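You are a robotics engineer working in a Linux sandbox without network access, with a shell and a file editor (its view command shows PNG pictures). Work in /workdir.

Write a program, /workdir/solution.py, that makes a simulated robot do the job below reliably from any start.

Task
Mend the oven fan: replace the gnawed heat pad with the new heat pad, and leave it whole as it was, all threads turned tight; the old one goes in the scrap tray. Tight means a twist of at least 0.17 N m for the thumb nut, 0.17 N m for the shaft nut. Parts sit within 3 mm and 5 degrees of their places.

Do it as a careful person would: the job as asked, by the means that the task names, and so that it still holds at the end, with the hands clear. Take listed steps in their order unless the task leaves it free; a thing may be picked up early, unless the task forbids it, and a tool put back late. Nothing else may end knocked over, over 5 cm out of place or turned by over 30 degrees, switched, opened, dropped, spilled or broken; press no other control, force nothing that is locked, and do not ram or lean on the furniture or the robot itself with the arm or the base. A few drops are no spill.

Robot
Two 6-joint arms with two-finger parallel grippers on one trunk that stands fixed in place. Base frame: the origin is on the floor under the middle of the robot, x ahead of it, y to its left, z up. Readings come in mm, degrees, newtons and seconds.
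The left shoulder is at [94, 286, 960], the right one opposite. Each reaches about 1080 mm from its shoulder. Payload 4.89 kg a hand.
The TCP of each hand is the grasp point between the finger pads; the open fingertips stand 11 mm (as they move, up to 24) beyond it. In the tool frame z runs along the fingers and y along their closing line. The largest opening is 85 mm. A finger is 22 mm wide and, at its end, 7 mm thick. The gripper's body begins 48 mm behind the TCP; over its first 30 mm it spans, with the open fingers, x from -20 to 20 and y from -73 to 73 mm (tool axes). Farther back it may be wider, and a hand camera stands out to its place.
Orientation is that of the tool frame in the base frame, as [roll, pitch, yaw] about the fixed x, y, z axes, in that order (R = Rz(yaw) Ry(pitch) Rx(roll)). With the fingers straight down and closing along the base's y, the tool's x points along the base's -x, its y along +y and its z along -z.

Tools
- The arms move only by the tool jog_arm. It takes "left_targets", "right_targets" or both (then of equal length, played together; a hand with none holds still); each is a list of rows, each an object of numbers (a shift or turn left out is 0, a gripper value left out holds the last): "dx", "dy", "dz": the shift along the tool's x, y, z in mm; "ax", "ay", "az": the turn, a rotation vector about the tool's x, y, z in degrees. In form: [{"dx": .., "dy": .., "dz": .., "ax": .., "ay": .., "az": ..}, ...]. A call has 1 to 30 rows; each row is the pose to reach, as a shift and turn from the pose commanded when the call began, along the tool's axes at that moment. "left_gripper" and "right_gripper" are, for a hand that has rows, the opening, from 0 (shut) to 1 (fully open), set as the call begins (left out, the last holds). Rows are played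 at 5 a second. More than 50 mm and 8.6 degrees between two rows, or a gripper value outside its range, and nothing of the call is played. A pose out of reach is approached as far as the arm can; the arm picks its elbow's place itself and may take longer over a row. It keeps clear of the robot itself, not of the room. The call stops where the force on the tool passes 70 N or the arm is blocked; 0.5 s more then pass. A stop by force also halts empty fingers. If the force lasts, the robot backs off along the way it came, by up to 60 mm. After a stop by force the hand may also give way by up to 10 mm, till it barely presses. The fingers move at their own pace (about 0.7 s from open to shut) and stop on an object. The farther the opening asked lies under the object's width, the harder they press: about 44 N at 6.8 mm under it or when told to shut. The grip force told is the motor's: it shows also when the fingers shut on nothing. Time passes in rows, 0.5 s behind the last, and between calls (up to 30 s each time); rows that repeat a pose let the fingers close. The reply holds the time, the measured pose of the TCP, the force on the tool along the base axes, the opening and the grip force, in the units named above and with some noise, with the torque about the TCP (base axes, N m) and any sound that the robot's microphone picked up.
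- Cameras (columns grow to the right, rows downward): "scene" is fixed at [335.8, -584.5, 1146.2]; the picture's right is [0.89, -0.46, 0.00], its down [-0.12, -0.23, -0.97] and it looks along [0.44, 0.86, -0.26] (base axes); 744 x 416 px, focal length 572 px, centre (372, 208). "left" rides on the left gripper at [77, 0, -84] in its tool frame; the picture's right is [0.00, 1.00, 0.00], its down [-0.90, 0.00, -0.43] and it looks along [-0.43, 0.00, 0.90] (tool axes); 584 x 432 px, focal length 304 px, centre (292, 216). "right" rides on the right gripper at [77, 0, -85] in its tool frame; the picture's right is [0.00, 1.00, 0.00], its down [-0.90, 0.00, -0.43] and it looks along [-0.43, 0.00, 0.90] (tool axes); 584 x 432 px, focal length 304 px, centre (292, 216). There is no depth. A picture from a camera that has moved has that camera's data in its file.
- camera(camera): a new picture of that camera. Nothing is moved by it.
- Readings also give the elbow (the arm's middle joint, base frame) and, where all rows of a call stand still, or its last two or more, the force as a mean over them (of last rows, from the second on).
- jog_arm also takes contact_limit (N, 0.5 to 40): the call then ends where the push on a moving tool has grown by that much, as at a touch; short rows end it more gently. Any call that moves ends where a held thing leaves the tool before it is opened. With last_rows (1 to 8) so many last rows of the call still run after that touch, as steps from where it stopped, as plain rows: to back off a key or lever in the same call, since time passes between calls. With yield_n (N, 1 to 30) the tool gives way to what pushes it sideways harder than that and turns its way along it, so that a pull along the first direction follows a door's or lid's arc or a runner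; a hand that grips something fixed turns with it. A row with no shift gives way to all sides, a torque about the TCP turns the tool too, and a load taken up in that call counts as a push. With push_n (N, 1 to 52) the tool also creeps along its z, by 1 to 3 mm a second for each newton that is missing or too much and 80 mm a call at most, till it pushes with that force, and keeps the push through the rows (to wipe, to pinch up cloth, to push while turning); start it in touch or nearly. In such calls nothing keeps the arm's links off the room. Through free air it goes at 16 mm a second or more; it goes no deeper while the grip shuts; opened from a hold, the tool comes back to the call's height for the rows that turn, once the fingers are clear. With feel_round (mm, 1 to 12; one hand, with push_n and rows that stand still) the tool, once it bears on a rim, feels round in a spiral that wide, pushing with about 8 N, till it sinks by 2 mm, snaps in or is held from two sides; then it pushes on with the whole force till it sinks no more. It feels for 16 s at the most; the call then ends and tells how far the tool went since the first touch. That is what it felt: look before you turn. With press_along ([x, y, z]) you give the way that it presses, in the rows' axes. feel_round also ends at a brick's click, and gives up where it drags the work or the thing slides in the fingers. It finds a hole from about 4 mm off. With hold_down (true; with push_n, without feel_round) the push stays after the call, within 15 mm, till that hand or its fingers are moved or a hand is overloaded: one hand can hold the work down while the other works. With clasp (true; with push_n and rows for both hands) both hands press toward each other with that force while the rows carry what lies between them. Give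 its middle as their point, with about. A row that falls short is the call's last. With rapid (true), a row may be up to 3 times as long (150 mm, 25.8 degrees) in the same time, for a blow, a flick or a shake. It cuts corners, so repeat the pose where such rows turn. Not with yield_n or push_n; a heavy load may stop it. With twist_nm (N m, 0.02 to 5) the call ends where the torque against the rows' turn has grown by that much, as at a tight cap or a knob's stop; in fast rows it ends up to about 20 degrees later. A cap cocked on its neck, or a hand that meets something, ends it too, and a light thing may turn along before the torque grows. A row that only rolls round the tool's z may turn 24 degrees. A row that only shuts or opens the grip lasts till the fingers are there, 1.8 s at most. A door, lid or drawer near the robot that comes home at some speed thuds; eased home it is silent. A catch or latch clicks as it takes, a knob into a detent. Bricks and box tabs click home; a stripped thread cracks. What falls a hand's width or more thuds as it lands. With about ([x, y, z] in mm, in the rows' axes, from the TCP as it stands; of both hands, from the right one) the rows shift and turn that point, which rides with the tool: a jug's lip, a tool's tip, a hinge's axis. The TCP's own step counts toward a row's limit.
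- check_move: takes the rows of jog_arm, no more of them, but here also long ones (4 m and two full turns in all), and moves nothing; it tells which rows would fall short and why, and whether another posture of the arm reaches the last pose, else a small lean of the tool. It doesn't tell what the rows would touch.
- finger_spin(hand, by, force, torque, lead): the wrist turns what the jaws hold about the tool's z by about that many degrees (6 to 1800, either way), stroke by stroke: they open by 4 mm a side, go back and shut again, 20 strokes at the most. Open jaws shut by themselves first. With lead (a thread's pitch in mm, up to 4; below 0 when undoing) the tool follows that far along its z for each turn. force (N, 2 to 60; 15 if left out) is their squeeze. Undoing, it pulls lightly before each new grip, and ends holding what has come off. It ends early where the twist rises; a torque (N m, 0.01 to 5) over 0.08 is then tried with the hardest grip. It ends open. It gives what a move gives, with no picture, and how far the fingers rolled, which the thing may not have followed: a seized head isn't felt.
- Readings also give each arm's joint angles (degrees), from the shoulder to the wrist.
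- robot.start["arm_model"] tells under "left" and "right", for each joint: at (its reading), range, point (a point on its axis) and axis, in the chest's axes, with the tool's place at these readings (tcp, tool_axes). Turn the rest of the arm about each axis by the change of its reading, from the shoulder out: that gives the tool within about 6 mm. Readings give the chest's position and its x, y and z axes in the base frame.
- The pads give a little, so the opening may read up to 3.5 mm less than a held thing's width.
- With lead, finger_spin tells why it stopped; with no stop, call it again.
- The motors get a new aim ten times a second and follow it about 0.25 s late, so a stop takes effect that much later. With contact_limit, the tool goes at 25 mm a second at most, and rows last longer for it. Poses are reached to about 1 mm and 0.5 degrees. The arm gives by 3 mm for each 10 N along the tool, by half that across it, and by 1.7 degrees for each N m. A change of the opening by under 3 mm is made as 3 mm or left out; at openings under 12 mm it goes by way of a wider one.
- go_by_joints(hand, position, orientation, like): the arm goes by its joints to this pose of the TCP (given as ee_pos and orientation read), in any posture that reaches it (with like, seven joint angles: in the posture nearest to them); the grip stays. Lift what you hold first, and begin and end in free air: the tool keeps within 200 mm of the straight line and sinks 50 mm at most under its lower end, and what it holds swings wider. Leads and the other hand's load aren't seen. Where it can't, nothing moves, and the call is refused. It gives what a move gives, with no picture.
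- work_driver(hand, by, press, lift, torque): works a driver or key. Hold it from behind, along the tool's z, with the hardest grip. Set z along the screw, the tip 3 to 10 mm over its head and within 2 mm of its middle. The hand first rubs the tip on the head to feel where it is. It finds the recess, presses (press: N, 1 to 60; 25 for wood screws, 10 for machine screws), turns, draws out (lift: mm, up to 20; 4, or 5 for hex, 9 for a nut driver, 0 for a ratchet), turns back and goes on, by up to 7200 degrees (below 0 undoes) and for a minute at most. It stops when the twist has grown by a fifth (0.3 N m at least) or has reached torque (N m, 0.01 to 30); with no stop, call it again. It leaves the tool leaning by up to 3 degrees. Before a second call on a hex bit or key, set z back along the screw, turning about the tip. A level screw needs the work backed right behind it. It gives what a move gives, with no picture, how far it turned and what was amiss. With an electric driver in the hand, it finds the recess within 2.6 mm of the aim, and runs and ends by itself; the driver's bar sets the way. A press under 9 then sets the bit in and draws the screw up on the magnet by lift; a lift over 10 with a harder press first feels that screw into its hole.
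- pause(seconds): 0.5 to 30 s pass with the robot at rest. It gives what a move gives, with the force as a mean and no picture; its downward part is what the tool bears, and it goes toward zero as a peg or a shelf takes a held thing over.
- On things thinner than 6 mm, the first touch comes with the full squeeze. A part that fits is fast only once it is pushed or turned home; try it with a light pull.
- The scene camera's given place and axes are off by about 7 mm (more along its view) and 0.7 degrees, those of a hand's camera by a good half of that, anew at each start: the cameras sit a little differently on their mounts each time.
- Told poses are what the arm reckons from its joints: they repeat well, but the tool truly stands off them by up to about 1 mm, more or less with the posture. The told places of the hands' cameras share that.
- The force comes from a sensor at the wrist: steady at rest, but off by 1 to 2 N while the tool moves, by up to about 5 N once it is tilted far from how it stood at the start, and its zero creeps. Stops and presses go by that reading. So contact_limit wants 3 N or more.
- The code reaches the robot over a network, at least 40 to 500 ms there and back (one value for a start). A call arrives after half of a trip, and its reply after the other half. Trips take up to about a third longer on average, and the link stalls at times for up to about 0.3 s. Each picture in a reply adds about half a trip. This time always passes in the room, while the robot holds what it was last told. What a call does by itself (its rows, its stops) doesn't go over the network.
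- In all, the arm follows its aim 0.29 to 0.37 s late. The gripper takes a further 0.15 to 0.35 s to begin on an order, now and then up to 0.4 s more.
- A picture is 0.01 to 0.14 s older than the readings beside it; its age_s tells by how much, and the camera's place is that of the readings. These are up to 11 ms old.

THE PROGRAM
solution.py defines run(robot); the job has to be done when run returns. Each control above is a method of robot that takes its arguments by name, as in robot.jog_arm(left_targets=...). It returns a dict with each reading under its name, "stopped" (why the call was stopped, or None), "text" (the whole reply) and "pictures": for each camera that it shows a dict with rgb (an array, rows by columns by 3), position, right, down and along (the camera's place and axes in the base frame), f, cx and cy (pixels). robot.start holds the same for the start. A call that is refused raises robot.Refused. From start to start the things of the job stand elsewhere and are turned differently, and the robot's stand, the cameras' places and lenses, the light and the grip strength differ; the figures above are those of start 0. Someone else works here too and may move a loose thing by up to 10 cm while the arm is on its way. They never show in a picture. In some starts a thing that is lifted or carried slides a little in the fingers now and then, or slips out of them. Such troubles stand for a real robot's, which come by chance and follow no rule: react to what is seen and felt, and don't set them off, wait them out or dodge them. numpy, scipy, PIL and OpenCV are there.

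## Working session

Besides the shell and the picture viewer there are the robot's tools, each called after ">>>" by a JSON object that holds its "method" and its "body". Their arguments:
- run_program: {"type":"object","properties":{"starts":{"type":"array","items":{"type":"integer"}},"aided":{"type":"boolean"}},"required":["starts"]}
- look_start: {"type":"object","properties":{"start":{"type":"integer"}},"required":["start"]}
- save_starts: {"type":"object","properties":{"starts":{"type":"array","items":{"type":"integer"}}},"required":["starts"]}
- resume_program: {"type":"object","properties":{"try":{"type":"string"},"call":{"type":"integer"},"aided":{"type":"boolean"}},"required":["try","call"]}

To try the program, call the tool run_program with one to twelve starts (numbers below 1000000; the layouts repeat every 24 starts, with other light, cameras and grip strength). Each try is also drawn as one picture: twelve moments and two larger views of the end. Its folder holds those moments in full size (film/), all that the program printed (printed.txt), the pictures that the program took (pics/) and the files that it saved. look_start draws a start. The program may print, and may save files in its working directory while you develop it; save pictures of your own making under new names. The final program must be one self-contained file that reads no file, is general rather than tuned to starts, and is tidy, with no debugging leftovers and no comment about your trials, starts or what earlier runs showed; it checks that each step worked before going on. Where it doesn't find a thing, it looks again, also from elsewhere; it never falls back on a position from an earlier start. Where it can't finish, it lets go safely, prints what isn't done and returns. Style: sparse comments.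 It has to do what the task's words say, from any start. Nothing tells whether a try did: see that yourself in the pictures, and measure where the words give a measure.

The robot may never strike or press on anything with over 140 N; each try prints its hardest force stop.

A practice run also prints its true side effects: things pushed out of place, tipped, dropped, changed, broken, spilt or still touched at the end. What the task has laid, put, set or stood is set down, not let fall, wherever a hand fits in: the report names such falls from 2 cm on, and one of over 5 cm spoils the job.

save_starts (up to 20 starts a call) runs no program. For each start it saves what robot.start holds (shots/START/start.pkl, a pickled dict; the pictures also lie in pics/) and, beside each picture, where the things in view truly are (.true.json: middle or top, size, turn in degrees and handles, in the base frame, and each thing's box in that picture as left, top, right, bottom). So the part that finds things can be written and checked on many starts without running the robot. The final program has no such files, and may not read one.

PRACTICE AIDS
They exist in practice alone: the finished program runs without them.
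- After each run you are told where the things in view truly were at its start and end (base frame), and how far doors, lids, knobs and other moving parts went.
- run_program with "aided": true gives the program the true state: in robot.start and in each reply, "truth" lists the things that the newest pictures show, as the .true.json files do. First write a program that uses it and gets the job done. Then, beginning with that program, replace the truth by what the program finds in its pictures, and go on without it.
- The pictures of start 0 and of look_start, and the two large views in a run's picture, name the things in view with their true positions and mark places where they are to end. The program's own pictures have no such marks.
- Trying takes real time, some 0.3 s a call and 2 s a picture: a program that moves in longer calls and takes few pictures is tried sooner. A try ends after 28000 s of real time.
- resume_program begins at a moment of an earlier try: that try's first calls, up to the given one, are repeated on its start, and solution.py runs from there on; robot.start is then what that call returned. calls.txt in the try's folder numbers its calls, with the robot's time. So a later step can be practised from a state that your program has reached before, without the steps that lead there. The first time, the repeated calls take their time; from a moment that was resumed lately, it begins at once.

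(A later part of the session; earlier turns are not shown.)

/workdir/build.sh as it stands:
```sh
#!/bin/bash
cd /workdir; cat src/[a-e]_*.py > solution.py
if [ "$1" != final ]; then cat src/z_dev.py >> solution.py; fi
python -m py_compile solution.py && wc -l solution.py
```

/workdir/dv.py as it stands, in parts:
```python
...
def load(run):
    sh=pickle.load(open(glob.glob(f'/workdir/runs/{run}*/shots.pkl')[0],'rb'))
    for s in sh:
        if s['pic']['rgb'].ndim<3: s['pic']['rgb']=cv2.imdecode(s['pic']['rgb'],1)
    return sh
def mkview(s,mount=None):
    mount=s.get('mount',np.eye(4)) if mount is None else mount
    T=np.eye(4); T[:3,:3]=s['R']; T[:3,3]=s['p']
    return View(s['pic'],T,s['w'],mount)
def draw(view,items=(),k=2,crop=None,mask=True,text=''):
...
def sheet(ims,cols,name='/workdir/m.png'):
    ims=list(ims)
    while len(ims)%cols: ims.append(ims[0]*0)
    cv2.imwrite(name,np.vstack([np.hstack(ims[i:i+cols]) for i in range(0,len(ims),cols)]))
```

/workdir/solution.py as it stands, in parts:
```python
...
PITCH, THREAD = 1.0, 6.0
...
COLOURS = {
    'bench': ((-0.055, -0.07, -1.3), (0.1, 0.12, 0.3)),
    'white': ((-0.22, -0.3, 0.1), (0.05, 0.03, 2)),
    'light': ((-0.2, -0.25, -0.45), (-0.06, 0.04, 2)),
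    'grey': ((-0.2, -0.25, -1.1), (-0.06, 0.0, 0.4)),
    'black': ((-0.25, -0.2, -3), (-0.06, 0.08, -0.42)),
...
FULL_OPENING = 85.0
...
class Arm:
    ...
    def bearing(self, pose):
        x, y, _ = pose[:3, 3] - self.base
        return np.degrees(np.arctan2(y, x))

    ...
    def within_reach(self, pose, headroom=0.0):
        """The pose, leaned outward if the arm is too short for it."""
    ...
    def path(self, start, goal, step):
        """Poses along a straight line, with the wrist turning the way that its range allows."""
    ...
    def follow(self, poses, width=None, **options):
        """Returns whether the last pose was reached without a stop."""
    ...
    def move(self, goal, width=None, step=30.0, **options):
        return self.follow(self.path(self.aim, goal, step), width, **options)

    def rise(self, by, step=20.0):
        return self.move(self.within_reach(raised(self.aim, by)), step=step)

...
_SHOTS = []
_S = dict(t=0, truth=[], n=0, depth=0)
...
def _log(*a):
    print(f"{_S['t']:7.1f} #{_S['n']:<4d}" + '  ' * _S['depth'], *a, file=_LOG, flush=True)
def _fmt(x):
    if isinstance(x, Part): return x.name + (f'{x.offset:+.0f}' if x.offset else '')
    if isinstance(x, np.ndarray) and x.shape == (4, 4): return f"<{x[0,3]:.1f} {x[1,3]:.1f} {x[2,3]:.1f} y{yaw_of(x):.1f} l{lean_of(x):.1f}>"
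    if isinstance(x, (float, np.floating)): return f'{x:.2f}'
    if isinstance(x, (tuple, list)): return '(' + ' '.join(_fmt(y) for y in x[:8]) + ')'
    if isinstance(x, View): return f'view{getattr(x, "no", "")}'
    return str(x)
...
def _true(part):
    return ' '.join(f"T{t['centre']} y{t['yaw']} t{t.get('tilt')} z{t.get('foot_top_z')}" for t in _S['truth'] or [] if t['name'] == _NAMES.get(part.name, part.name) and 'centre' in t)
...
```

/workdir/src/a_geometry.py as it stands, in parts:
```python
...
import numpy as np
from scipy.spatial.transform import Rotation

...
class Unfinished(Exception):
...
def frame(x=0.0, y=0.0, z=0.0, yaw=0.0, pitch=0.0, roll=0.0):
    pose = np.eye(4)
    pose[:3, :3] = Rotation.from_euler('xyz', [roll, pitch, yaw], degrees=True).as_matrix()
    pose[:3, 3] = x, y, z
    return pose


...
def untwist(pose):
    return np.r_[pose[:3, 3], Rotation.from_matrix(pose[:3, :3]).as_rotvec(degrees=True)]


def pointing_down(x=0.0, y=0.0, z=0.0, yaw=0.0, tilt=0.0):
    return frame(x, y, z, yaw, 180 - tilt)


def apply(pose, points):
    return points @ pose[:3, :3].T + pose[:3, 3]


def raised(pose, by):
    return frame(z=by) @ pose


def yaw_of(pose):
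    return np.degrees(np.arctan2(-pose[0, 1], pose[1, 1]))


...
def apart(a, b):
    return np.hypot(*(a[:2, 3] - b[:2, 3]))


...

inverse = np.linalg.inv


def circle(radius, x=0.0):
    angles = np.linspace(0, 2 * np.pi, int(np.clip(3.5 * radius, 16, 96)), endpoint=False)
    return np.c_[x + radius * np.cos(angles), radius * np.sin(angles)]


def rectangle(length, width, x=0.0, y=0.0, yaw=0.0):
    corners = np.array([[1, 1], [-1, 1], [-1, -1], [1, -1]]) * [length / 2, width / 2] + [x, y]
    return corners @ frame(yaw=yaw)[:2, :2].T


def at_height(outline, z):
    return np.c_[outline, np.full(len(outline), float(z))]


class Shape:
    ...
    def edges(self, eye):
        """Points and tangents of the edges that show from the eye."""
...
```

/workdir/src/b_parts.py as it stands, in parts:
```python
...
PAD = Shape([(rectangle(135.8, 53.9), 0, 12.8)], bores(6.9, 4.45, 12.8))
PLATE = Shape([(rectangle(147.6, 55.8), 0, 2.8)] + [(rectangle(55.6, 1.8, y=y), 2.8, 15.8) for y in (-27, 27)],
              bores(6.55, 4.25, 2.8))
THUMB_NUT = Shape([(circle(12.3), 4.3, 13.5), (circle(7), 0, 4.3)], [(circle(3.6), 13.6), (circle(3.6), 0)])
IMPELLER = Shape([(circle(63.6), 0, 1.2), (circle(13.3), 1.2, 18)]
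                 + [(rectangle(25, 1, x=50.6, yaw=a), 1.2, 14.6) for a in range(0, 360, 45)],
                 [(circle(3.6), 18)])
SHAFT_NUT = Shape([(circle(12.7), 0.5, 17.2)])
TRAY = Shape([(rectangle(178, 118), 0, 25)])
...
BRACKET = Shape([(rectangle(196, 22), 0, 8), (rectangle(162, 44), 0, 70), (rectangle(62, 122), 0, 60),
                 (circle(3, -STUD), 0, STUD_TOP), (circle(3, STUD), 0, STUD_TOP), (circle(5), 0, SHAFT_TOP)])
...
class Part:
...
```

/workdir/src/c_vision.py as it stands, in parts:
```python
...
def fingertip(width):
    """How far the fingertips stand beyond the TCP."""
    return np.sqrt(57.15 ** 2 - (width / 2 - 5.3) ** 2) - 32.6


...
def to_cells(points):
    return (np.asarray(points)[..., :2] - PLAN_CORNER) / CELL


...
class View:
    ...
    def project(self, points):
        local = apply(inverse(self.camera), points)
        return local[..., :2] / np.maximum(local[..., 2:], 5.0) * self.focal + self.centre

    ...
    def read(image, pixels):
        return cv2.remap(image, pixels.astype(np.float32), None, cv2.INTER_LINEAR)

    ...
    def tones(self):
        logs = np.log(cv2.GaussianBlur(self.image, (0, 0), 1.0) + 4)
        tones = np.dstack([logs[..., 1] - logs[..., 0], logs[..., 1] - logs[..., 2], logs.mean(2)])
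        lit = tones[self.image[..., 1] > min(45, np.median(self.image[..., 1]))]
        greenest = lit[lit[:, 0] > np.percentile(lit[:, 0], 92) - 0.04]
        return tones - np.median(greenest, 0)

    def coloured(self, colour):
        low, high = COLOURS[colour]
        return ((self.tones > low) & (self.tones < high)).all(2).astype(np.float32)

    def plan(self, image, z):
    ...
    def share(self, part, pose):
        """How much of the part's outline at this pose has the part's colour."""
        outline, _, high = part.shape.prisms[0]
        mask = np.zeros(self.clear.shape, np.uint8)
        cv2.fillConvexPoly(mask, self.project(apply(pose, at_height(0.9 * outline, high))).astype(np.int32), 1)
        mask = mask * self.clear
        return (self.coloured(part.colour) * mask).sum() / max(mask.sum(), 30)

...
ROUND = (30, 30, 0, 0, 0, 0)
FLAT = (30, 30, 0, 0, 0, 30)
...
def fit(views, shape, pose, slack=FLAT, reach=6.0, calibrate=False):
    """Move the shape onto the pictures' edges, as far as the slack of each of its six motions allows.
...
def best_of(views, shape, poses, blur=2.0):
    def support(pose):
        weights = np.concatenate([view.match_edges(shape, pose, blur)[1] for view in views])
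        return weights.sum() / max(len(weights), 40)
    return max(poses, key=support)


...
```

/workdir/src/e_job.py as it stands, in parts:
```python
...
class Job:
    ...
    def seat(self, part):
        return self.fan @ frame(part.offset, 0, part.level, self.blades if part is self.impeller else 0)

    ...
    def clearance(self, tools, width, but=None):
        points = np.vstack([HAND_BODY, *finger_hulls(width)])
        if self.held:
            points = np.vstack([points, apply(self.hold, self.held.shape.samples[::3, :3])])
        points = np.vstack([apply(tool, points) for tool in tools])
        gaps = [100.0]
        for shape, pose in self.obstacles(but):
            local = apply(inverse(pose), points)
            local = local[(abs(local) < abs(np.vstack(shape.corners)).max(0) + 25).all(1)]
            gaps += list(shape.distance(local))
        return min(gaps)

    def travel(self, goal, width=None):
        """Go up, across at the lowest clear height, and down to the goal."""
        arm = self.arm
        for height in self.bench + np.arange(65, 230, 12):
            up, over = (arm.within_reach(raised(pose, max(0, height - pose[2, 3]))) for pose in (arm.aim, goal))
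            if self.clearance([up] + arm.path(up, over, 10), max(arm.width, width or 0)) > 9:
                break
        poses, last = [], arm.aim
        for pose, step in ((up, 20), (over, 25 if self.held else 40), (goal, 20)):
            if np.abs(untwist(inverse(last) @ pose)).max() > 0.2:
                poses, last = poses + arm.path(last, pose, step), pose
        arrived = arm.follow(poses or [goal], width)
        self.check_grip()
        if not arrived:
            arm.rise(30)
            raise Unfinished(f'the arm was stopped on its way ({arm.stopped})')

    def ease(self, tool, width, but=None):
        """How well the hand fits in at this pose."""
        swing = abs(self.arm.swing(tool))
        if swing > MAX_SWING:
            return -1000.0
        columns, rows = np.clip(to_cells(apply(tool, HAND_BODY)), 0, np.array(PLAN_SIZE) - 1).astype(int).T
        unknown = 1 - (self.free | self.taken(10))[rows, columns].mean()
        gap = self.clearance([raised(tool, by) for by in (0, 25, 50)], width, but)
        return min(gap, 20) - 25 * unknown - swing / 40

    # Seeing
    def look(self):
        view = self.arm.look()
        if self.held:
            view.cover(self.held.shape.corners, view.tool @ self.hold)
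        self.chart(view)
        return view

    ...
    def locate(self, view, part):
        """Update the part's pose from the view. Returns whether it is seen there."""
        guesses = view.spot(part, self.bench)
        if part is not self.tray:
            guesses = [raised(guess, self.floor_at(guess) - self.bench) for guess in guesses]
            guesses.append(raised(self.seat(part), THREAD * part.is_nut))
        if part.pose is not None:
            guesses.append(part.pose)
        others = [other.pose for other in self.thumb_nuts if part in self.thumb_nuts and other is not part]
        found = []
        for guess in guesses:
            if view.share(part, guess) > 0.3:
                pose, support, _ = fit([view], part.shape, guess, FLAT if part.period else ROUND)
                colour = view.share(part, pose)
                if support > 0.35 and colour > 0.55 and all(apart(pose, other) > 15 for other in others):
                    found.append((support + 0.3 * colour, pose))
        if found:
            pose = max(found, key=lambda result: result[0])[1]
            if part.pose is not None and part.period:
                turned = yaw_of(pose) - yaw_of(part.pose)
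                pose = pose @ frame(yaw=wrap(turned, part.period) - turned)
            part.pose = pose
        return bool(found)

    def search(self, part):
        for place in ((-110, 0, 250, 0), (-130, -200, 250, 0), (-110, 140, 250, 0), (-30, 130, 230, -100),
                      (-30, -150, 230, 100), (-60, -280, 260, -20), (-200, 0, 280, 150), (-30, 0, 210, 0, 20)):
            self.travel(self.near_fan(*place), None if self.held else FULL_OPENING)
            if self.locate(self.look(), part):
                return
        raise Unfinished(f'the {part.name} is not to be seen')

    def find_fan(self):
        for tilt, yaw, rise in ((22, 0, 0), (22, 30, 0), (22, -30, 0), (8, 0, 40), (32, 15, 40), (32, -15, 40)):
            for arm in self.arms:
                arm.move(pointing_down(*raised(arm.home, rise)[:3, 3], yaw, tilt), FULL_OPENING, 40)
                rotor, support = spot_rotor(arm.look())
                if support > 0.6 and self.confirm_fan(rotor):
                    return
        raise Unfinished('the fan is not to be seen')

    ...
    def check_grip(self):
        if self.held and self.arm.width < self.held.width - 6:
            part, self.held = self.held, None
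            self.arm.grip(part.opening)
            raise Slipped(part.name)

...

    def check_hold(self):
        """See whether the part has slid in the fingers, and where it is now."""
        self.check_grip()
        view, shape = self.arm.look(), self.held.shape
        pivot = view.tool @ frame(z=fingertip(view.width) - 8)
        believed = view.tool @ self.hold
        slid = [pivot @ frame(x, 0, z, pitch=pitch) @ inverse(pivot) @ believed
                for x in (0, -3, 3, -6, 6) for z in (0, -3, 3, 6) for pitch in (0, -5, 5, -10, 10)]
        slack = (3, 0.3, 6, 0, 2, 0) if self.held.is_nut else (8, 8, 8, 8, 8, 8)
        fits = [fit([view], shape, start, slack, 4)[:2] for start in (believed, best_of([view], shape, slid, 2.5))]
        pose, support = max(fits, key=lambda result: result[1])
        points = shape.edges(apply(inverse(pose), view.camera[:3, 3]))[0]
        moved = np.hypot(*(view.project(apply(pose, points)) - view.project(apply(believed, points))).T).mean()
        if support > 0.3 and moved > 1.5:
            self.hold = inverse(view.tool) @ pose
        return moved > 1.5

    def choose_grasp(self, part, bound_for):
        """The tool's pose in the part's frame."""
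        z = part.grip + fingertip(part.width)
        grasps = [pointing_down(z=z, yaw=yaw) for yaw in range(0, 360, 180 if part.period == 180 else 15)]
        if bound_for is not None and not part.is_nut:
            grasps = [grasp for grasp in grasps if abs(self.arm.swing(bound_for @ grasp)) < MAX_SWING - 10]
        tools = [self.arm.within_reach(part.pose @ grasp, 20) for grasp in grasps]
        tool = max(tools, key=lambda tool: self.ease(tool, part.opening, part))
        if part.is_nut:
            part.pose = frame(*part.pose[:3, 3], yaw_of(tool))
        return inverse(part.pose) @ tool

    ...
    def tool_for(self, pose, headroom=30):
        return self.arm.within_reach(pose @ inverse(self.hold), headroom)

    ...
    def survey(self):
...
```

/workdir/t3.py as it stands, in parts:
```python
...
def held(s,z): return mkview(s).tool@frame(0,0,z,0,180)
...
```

```bash
cd /workdir && sed -n '/#6[5-9] /p' runs/019_start5/moves.txt | cut -c1-250; python - <<'E'
from dv import *
a=load('019_start3')
for i in (16,17,18):
    v=mkview(a[i]); P=a[i]['poses'][1]
    pose,sup,_=fit([v],IMPELLER,P,FLAT)
    m=np.zeros(v.clear.shape,np.uint8); cv2.fillConvexPoly(m,v.project(apply(pose,at_height(0.9*circle(63),1))).astype(np.int32),1); m=(m*v.clear)>0
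    print(i,sup,v.share(Part('i',IMPELLER,'light',45),pose),np.percentile(v.tones[m],[10,50,90],axis=0).T)
b=load('019_start5')
ims=[draw(mkview(b[i]),[(SHAFT_NUT,mkview(b[i]).tool@b[i+1]['hold'])] if i in(13,17) else [],0.9,mask=False,text=str(i)) for i in (12,13,14,15,16,17)]
sheet(ims,3)
E
```

```text
  162.8 #65 jog_arm n=20 [-20.64  48.04 116.87  -0.33  -0.11 111.19] {} [904.0, 441.5, 809.4] [179.9, -0.4, 50.3] [1.3, 0.4, -0.4] [-0.05, 0.19, 0.01] 24.8 
  164.7 #67 jog_arm n=2 [-4.02 -1.24 18.03  0.    9.62 -0.  ] {} [899.8, 439.8, 790.8] [-180.0, -9.8, 50.3] [0.8, 0.3, -0.2] [-0.03, 0.14, 0.04] 24.8 
  166.1 #68 jog_arm n=11 [-4.87  0.16 27.54 -0.03  0.03 -0.01] {'contact_limit': 4} [900.5, 439.7, 788.7] [180.0, -9.7, 50.3] [0.5, -0.4, 1.3] [-0.01, 0.18, 0.0] 24.8 stopped in row 3 (left hand): the force on the tool changed by as much as was asked
  167.4 #69 jog_arm n=2 [  5.05   0.   -29.57  -0.     0.     0.  ] {} [900.2, 440.0, 818.1] [180.0, -9.9, 50.3] [-0.1, -0.1, -0.4] [0.04, 0.01, -0.01] 24.8 
16 0.6983507072847424 0.9048704 [[-0.16 -0.14 -0.12]
 [-0.08 -0.05  0.03]
 [-0.41  0.09  0.27]]
17 0.6113332237485801 0.68431234 [[-0.17 -0.15 -0.13]
 [-0.07 -0.02  0.05]
 [-0.54 -0.21  0.16]]
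18 0.5873496535530648 0.53546554 [[-0.17 -0.15 -0.13]
 [-0.08 -0.01  0.05]
 [-0.66 -0.39  0.06]]
```

View /workdir/m.png

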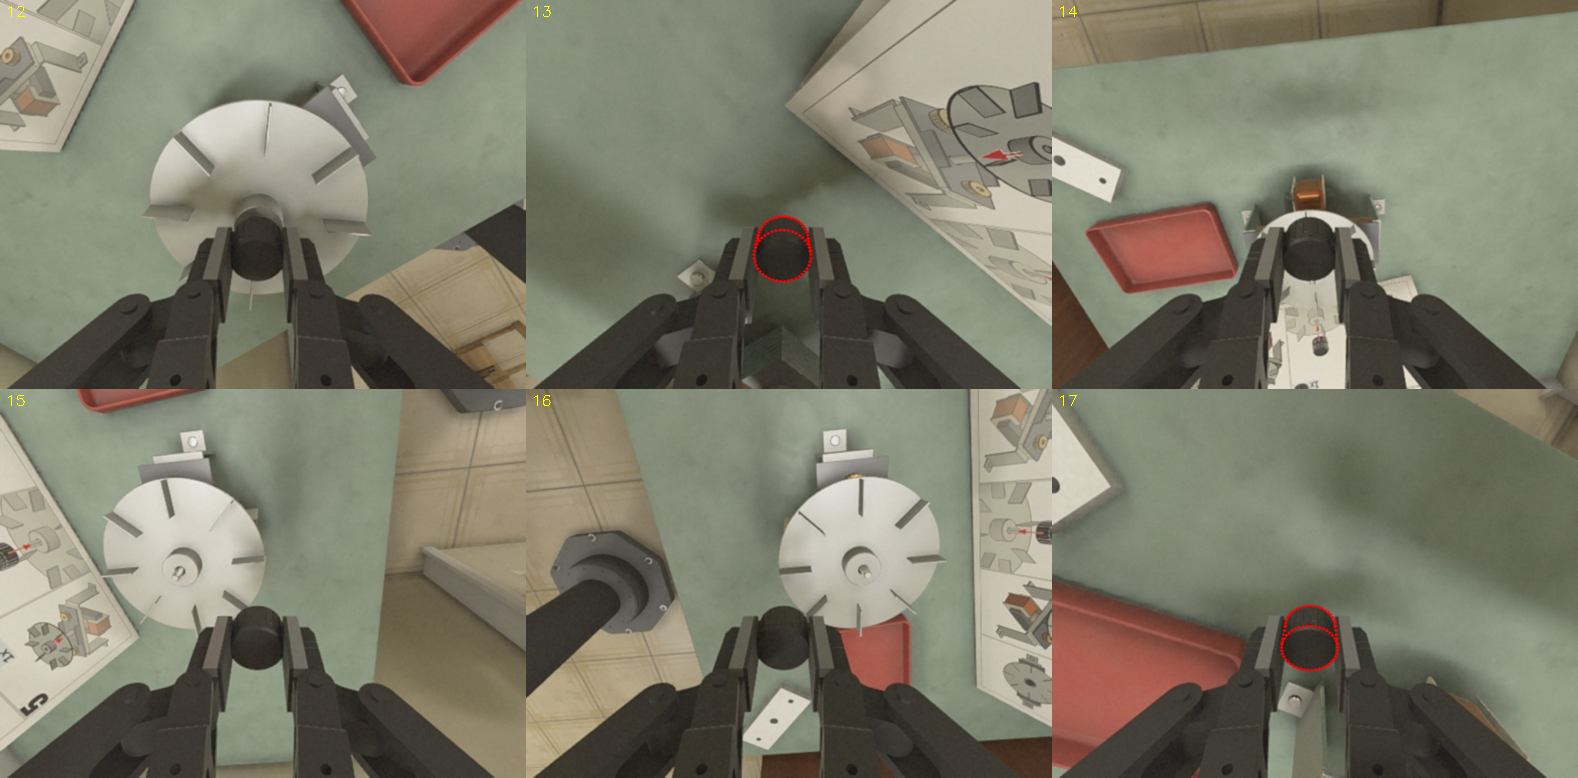

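```bash
cd /workdir && cat > t7.py <<'E'
from dv import *
import re
P=[Part('shaft nut',SHAFT_NUT,'black',0),Part('impeller',IMPELLER,'light',45),Part('thumb nut',THUMB_NUT,'brass',0),Part('thumb nut',THUMB_NUT,'brass',0),Part('clamp plate',PLATE,'grey',180),Part('gnawed pad',PAD,'brown',180),Part('new pad',PAD,'white',180),Part('scrap tray',TRAY,'red',180)]
by={p.name:p for p in P}; res={}
for d in sorted(sum([glob.glob(f'runs/{p}*') for p in sys.argv[1:]],[])):
    sh=load(d[5:]+'' if False else d[5:]) if False else pickle.load(open(d+'/shots.pkl','rb'))
    for l in open(d+'/log.txt'):
        m=re.search(r'locate view(\d+) (.+?)([+-]52)? -> True <(\S+) (\S+) (\S+) y(\S+)',l)
        if not m or float(m[4])<500: continue
        s=sh[int(m[1])]
        if s['pic']['rgb'].ndim<3: s['pic']['rgb']=cv2.imdecode(s['pic']['rgb'],1)
        v=mkview(s); p=by[m[2]]; pose=frame(*map(float,m.groups()[3:7]))
        _,sup,_=fit([v],p.shape,pose,FLAT if p.period else ROUND,2)
        o,_,h=p.shape.prisms[0]
        k=np.zeros(v.clear.shape,np.uint8); cv2.fillConvexPoly(k,v.project(apply(pose,at_height(0.9*o,h))).astype(np.int32),1); k=(k*v.clear)>0
        if k.sum()>20: res.setdefault(p.name,[]).append(np.r_[sup,v.share(p,pose),np.percentile(v.tones[k],[20,80],axis=0).T.ravel()])
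for n,r in res.items():
    r=np.array(r); print(n,len(r),'sup',np.percentile(r[:,0],[0,10,50]),'share',np.percentile(r[:,1],[0,10,50]),'lo',r[:,2::2].min(0),'hi',r[:,3::2].max(0))
E
python t7.py 017 019
```

```text
scrap tray 23 sup [0.38 0.41 0.54] share [0.21 0.27 1.  ] lo [-0.97 -0.08 -0.86] hi [-0.    0.25 -0.1 ]
new pad 35 sup [0.73 0.79 0.85] share [0.57 0.77 0.95] lo [-0.16 -0.23 -0.06] hi [-0.05 -0.02  0.87]
shaft nut 29 sup [0.36 0.44 0.56] share [0.99 1.   1.  ] lo [-0.19 -0.1  -1.59] hi [-0.11  0.   -0.6 ]
impeller 70 sup [0.6  0.64 0.7 ] share [0.65 0.77 0.88] lo [-0.16 -0.17 -0.55] hi [-0.1   0.04  0.54]
thumb nut 52 sup [0.54 0.56 0.65] share [0.91 0.95 0.97] lo [-0.38  0.47 -0.89] hi [-0.21  0.68  0.35]
clamp plate 64 sup [0.45 0.48 0.55] share [0.88 0.91 0.96] lo [-0.15 -0.16 -0.95] hi [-0.09 -0.05  0.13]
gnawed pad 31 sup [0.53 0.54 0.63] share [0.94 0.96 0.97] lo [-0.37  0.13 -1.11] hi [-0.3   0.28 -0.16]
```

```bash
cd /workdir && python - <<'E'
from dv import *
ims=[]
for s in (1,2,3,4,5,6,7,9):
    f=cv2.imread(f'runs/019_start{s}/free.png'); sh=load(f'019_start{s}')
    SH=[SHAFT_NUT,IMPELLER,THUMB_NUT,THUMB_NUT,PLATE,PAD,PAD,TRAY]
    seen=set()
    for x in sh[10:]:
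        for S,p in list(zip(SH,x['poses']))+[(BRACKET,x['fan'])]:
            if p is not None:
                for c in S.corners[:3]: cv2.polylines(f,[cv2.convexHull(to_cells(apply(p,c)).round().astype(np.int32))],True,(0,0,255),1)
        for t in x['truth'] or []:
            if 'leaflet' in t['name'] and 'centre' in t:
                c=frame(*t['centre'],t['yaw']); 
                if s not in seen: seen.add(s); print(s,{k:v for k,v in t.items() if k!='box'})
                cv2.polylines(f,[to_cells(apply(c,at_height(rectangle(*t['size'][:2]),0))).round().astype(np.int32)],True,(255,0,0),1)
    ims.append(cv2.resize(np.ascontiguousarray(f.transpose(1,0,2)[::-1,::-1]),None,fx=0.75,fy=0.75,interpolation=cv2.INTER_AREA))
sheet(ims,3)
E
```

```text
1 {'name': 'oven fan leaflet', 'centre': [1090.0, 375.0, 873.0], 'size': [420.0, 193.0, 265.0], 'yaw': -103.0, 'tilt': 0, 'foot_top_z': [740.0, 1005.0]}
2 {'name': 'oven fan leaflet', 'centre': [1113.0, 427.0, 873.0], 'size': [420.0, 193.0, 265.0], 'yaw': -92.0, 'tilt': 0, 'foot_top_z': [740.0, 1005.0]}
3 {'name': 'oven fan leaflet', 'centre': [1188.0, -266.0, 873.0], 'size': [420.0, 193.0, 265.0], 'yaw': -133.0, 'tilt': 0, 'foot_top_z': [740.0, 1005.0]}
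4 {'name': 'oven fan leaflet', 'centre': [1116.0, 235.0, 873.0], 'size': [420.0, 193.0, 265.0], 'yaw': -88.0, 'tilt': 0, 'foot_top_z': [740.0, 1005.0]}
5 {'name': 'oven fan leaflet', 'centre': [1079.0, 302.0, 873.0], 'size': [420.0, 193.0, 265.0], 'yaw': -78.0, 'tilt': 0, 'foot_top_z': [740.0, 1005.0]}
6 {'name': 'oven fan leaflet', 'centre': [1135.0, 309.0, 873.0], 'size': [420.0, 193.0, 265.0], 'yaw': -93.0, 'tilt': 0, 'foot_top_z': [740.0, 1005.0]}
7 {'name': 'oven fan leaflet', 'centre': [1173.0, 319.0, 873.0], 'size': [420.0, 193.0, 265.0], 'yaw': -83.0, 'tilt': 0, 'foot_top_z': [740.0, 1005.0]}
9 {'name': 'oven fan leaflet', 'centre': [1186.0, 335.0, 873.0], 'size': [420.0, 193.0, 265.0], 'yaw': -106.0, 'tilt': 0, 'foot_top_z': [740.0, 1005.0]}
```

View /workdir/m.png

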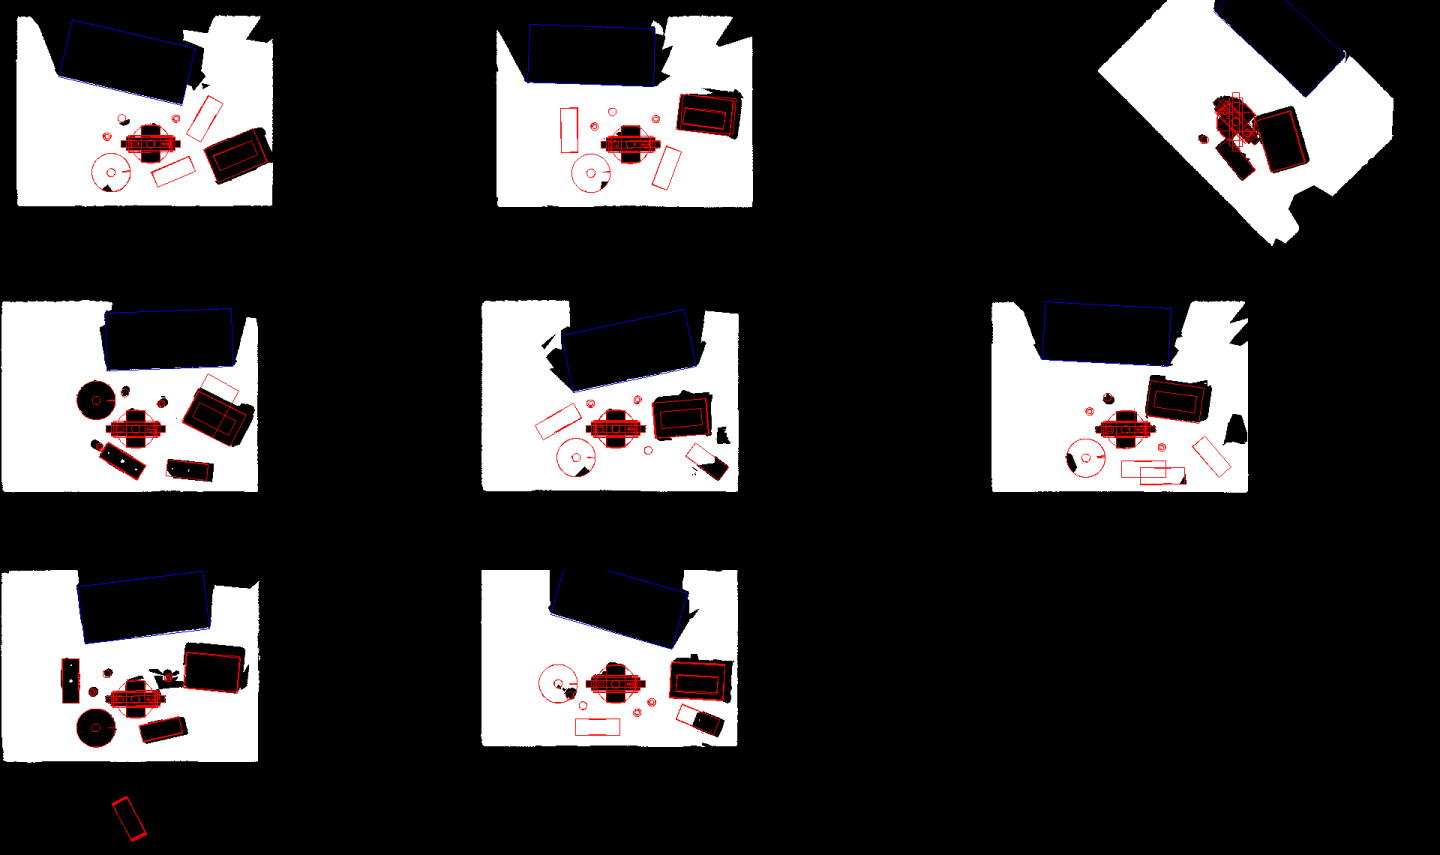

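```bash
cd /workdir && python - <<'E'
s=open('src/c_vision.py').read()
s=s.replace('''    def coloured(self, colour):
        low, high = COLOURS[colour]
        return ((self.tones > low) & (self.tones < high)).all(2).astype(np.float32)
''','''    def coloured(self, colour, shaded=False):
        low, high = COLOURS[colour]
        if shaded:
            low, high = np.add(low, (0, 0, -0.45)), np.add(high, (0, 0.04, 0))
        return ((self.tones > low) & (self.tones < high)).all(2).astype(np.float32)
''')
s=s.replace("return (self.coloured(part.colour) * mask).sum()","return (self.coloured(part.colour, True) * mask).sum()")
open('src/c_vision.py','w').write(s)

s=open('src/e_job.py').read()
i=s.index("    def travel(self"); j=s.index("    def ease(self")
s=s[:i]+'''    def clear_height(self, tool, width):
        """The height from which on the hand at this place is clear of everything."""
        heights = self.bench + np.arange(230, 59, -10)
        for height in heights:
            if self.clearance([raised(tool, height - tool[2, 3])], width) < 8:
                return height + 10
        return heights[-1]

    def route(self, goal, width):
        """Poses up, across and down to the goal. A load is turned at the end that is away from the fan."""
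        arm = self.arm
        stops = [arm.aim, goal]
        if self.held and abs(arm.swing(goal) - arm.swing(arm.aim)) > 30:
            near, far = sorted(stops, key=lambda pose: apart(pose, self.fan))
            stops.insert(1, frame(*(far[:3, 3] - near[:3, 3])) @ near)
        across = [arm.aim]
        for stop in stops[1:]:
            across += arm.path(across[-1], stop, 10)
        heights = maximum_filter1d([max(self.clear_height(pose, width), pose[2, 3]) for pose in across], 3)
        heights = np.minimum(np.maximum.accumulate(heights), np.maximum.accumulate(heights[::-1])[::-1])
        poses = [arm.aim]
        for pose in [arm.within_reach(raised(pose, z - pose[2, 3])) for pose, z in zip(across, heights)] + [goal]:
            poses += arm.path(poses[-1], pose, 7)
        return thinned(poses, 28 if self.held else 40)

    def travel(self, goal, width=None):
        arm = self.arm
        arrived = arm.follow(self.route(goal, max(arm.width, width or 0)), width)
        self.check_grip()
        if not arrived:
            arm.rise(30)
            raise Unfinished(f'the arm was stopped on its way ({arm.stopped})')

'''+s[j:]
s=s.replace('''            guesses.append(raised(self.seat(part), THREAD * part.is_nut))
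''','''            if not any(other.fitted and not other.offset and other.level >= part.level
                       for other in self.parts if other is not part):
                guesses.append(raised(self.seat(part), THREAD * part.is_nut))
''')
i=s.index("    def check_hold(self"); j=s.index("    def choose_grasp(self")
s=s[:i]+'''    def check_hold(self):
        """See whether the part has slid in the fingers, and where it is now."""
        self.check_grip()
        view, shape = self.arm.look(), self.held.shape
        believed = view.tool @ self.hold
        if self.held.is_nut:
            slid, slack, least = [raised(believed, -z) for z in range(-4, 11)], (0, 0, 3, 0, 0, 0), 3.5
        else:
            pivot = view.tool @ frame(z=fingertip(view.width) - 8)
            slid = [pivot @ frame(x, 0, z, pitch=pitch) @ inverse(pivot) @ believed
                    for x in (0, -3, 3, -6, 6) for z in (0, -3, 3, 6) for pitch in (0, -5, 5, -10, 10)]
            slack, least = (8, 8, 8, 8, 8, 8), 1.5
        fits = [fit([view], shape, start, slack, 4)[:2] for start in (believed, best_of([view], shape, slid, 2.5))]
        pose, support = max(fits, key=lambda result: result[1])
        points = shape.edges(apply(inverse(pose), view.camera[:3, 3]))[0]
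        moved = np.hypot(*(view.project(apply(pose, points)) - view.project(apply(believed, points))).T).mean()
        if support > 0.3 and moved > least:
            self.hold = inverse(view.tool) @ pose
        return moved > least

'''+s[j:]
s=s.replace('''        return min(gap, 20) - 25 * unknown - swing / 40
''','''        turn = abs(self.arm.swing(tool) - self.arm.swing(self.arm.aim)) if self.held else 0
        return min(gap, 20) - 25 * unknown - swing / 60 - turn / 40
''')
s=s.replace('''    def find_fan(self):''','''    def ring(self, centre, swings=(0, -120, 120), height=220):
        """Views of a place from several sides."""
        facing = frame(*centre[:2, 3], self.bench, self.arm.bearing(centre))
        for swing in swings:
            self.travel(self.arm.within_reach(facing @ frame(yaw=swing) @ pointing_down(-55, 0, height)), FULL_OPENING)
            yield self.look()

    def find_fan(self):''')
open('src/e_job.py','w').write(s)

s=open('src/a_geometry.py').read()
s=s.replace("from scipy.spatial.transform","from scipy.ndimage import maximum_filter1d\nfrom scipy.spatial.transform")
s=s.replace('''inverse = np.linalg.inv
''','''inverse = np.linalg.inv


def thinned(poses, step):
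    """Those poses of a fine path that make rows of the given length, with its corners kept."""
    kept, start = [], 0
    for i in range(1, len(poses) - 1):
        offsets = np.array([untwist(inverse(poses[start]) @ pose) for pose in poses[start + 1:i + 2]])
        length, turn = np.linalg.norm(offsets[-1].reshape(2, 3), axis=1)
        bulge = np.linalg.norm(np.cross(offsets[:, :3], offsets[-1, :3]), axis=1).max()
        if length > step or turn > 8.2 or bulge > 2 * length + 1:
            kept, start = kept + [poses[i]], i
    return kept + [poses[-1]]
''')
open('src/a_geometry.py','w').write(s)
E
cat > exp2.py <<'E'

import random
def _drop_travel(self, goal, width=None):
    arm = self.arm; rng = _S['rng']
    poses = self.route(goal, arm.width)
    ok = [i for i, p in enumerate(poses) if apart(p, poses[0]) > 1]
    k = max(0, rng.choice(ok) - 2) if ok else 0
    if k: arm.follow(poses[:k])
    arm.follow(poses[k:k + 3], arm.width + 12)
    _log('DROP', _fmt(self.held), k, len(poses), _fmt(arm.tool))
    part, self.held = self.held, None
    part.pose = None; part.fitted = False
    at = arm.tool
    arm.move(arm.within_reach(raised(arm.aim, self.bench + 220 - arm.aim[2, 3])), FULL_OPENING)
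    v = list(self.ring(at, (-120, -60, 0, 60, 120)))
    _log('REST', _fmt(part), 'views', v[0].no, 'at', *np.round(at[:3, 3]), _true(part))
    _S['truth'] = _SHOTS[-3]['truth']; _log('    ', _true(part))
def _run(robot):
    job = Job(robot); job.survey(); _S['rng'] = random.Random(int(job.arm.home[0, 3] * 1000))
    def drop(part, how, goal):
        try:
            how(part)
            _drop_travel(job, raised(job.tool_for(goal(part)), 38))
        except (Unfinished, Slipped) as e:
            _log('FAILED', _fmt(part), repr(e)); part.pose = None; part.fitted = False; job.held = None
    drop(job.shaft_nut, job.unscrew, job.choose_spot)
    drop(job.impeller, job.pick, job.choose_spot)
    for nut in job.thumb_nuts: drop(nut, job.unscrew, job.choose_spot)
    drop(job.plate, job.pick, job.choose_spot)
    drop(job.old_pad, job.pick, lambda p: min((job.tray.pose @ frame(yaw=y) for y in (0, 180)), key=lambda q: abs(job.arm.swing(job.tool_for(q)) - job.arm.swing(job.arm.aim))))
    drop(job.new_pad, job.pick, lambda p: min((raised(job.seat(p), 43) @ frame(yaw=y) for y in (0, 180)), key=lambda q: abs(job.arm.swing(job.tool_for(q)))))
E
./build.sh && cat exp2.py >> solution.py && python - <<'E'
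from dv import *
import types
class R: pass
r=R(); r.start=pickle.load(open('shots/0/start.pkl','rb'))
j=Job(r); sh=load('019_start1'); s=sh[34]; j.fan=s['fan']
for p,q in zip(j.parts,s['poses']): p.pose=q
j.held=j.plate; j.hold=frame(pitch=180,z=24); j.arm.aim=j.seat(j.plate)@inverse(j.hold); j.arm.width=56
t=time.time(); ps=j.route(pointing_down(700,400,800,150),56); print(time.time()-t,len(ps))
for p in ps: print(np.round(p[:3,3]),round(yaw_of(p)),end=' | ')
E
```

```text
1265 solution.py
0.3167893886566162 46
[819. 297. 876.] -90 | [819. 297. 904.] -90 | [819. 297. 911.] -90 | [812. 303. 911.] -90 | [805. 309. 921.] -90 | [784. 327. 921.] -90 | [777. 333. 921.] -90 | [774. 336. 896.] -90 | [770. 339. 871.] -90 | [763. 345. 871.] -90 | [756. 351. 861.] -90 | [742. 363. 861.] -90 | [735. 370. 841.] -90 | [721. 382. 841.] -90 | [715. 387. 815.] -90 | [714. 388. 808.] -90 | [700. 400. 801.] -82 | [700. 400. 801.] -74 | [700. 400. 801.] -66 | [700. 400. 801.] -58 | [700. 400. 801.] -50 | [700. 400. 801.] -42 | [700. 400. 801.] -34 | [700. 400. 801.] -26 | [700. 400. 801.] -18 | [700. 400. 801.] -10 | [700. 400. 801.] -2 | [700. 400. 801.] 6 | [700. 400. 801.] 14 | [700. 400. 801.] 22 | [700. 400. 801.] 30 | [700. 400. 801.] 38 | [700. 400. 801.] 46 | [700. 400. 801.] 54 | [700. 400. 801.] 62 | [700. 400. 801.] 70 | [700. 400. 801.] 78 | [700. 400. 801.] 86 | [700. 400. 801.] 94 | [700. 400. 801.] 102 | [700. 400. 801.] 110 | [700. 400. 801.] 118 | [700. 400. 801.] 126 | [700. 400. 801.] 134 | [700. 400. 801.] 142 | [700. 400. 800.] 150 | 
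```

```bash
cd /workdir && python - <<'E'
s=open('src/a_geometry.py').read()
s=s.replace("from scipy.ndimage import maximum_filter1d\n","")
i=s.index("def thinned"); j=s.index("def circle")
s=s[:i]+'''def ridge(heights):
    """The indices at which a string stretched over the heights bends."""
    corners = [0]
    while corners[-1] < len(heights) - 1:
        rises = heights[corners[-1] + 1:] - heights[corners[-1]]
        slopes = rises / np.arange(1, len(rises) + 1)
        corners.append(corners[-1] + 1 + np.flatnonzero(slopes > slopes.max() - 0.2)[-1])
    return corners


'''+s[j:]
open('src/a_geometry.py','w').write(s)
s=open('src/e_job.py').read()
i=s.index("        across = [arm.aim]"); j=s.index("    def travel(self")
s=s[:i]+'''        corners = [arm.aim]
        for start, end in zip(stops, stops[1:]):
            poses = [start] + arm.path(start, end, 10)
            heights = np.array([max(self.clear_height(pose, width), pose[2, 3]) for pose in poses])
            corners += [arm.within_reach(raised(poses[i], heights[i] - poses[i][2, 3])) for i in ridge(heights)]
        return [pose for start, end in zip(corners, corners[1:] + [goal])
                for pose in arm.path(start, end, 28 if self.held else 40)]

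'''+s[j:]
s=s.replace("if self.clearance([raised(tool, height - tool[2, 3])], width) < 8:","if self.clearance([raised(tool, height - tool[2, 3])], width) < 11:")
open('src/e_job.py','w').write(s)
E
./build.sh && cat exp2.py >> solution.py && python - <<'E'
from dv import *
class R: pass
r=R(); r.start=pickle.load(open('shots/0/start.pkl','rb'))
j=Job(r); sh=load('019_start1'); s=sh[34]; j.fan=s['fan']
for p,q in zip(j.parts,s['poses']): p.pose=q
j.held=j.plate; j.hold=frame(pitch=180,z=24); j.arm.aim=j.seat(j.plate)@inverse(j.hold); j.arm.width=56
for g in (pointing_down(700,400,800,-50),pointing_down(800,40,800,-80)):
  t=time.time(); ps=j.route(g,56); print(time.time()-t,len(ps))
  for p in ps: print(np.round(p[:3,3]),round(yaw_of(p)),end=' | ')
E
```

```text
1260 solution.py
0.12721753120422363 18
[819. 297. 872.] -90 | [819. 297. 896.] -90 | [819. 297. 921.] -90 | [798. 315. 921.] -90 | [777. 333. 921.] -90 | [763. 345. 901.] -90 | [749. 357. 881.] -90 | [735. 370. 861.] -90 | [721. 382. 841.] -90 | [711. 391. 821.] -90 | [700. 400. 801.] -90 | [700. 400. 801.] -90 | [700. 400. 821.] -82 | [700. 400. 841.] -74 | [700. 400. 827.] -66 | [700. 400. 814.] -58 | [700. 400. 801.] -50 | [700. 400. 800.] -50 | 0.13520002365112305 16
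[819. 297. 872.] -90 | [819. 297. 896.] -90 | [819. 297. 921.] -90 | [818. 275. 921.] -89 | [816. 254. 921.] -88 | [814. 232. 921.] -87 | [813. 211. 921.] -87 | [811. 190. 906.] -86 | [810. 168. 891.] -85 | [808. 147. 876.] -84 | [806. 126. 861.] -83 | [805. 104. 846.] -82 | [803.  83. 831.] -82 | [802.  61. 816.] -81 | [800.  40. 801.] -80 | [800.  40. 800.] -80 | 
```

```bash
cd /workdir && python - <<'E'
s=open('src/e_job.py').read()
s=s.replace('''        return [pose for start, end in zip(corners''','''        if self.held:
            corners.insert(1, corners[1])
        return [pose for start, end in zip(corners''')
open('src/e_job.py','w').write(s)
E
./build.sh && cat exp2.py >> solution.py
```

```text
1262 solution.py
```

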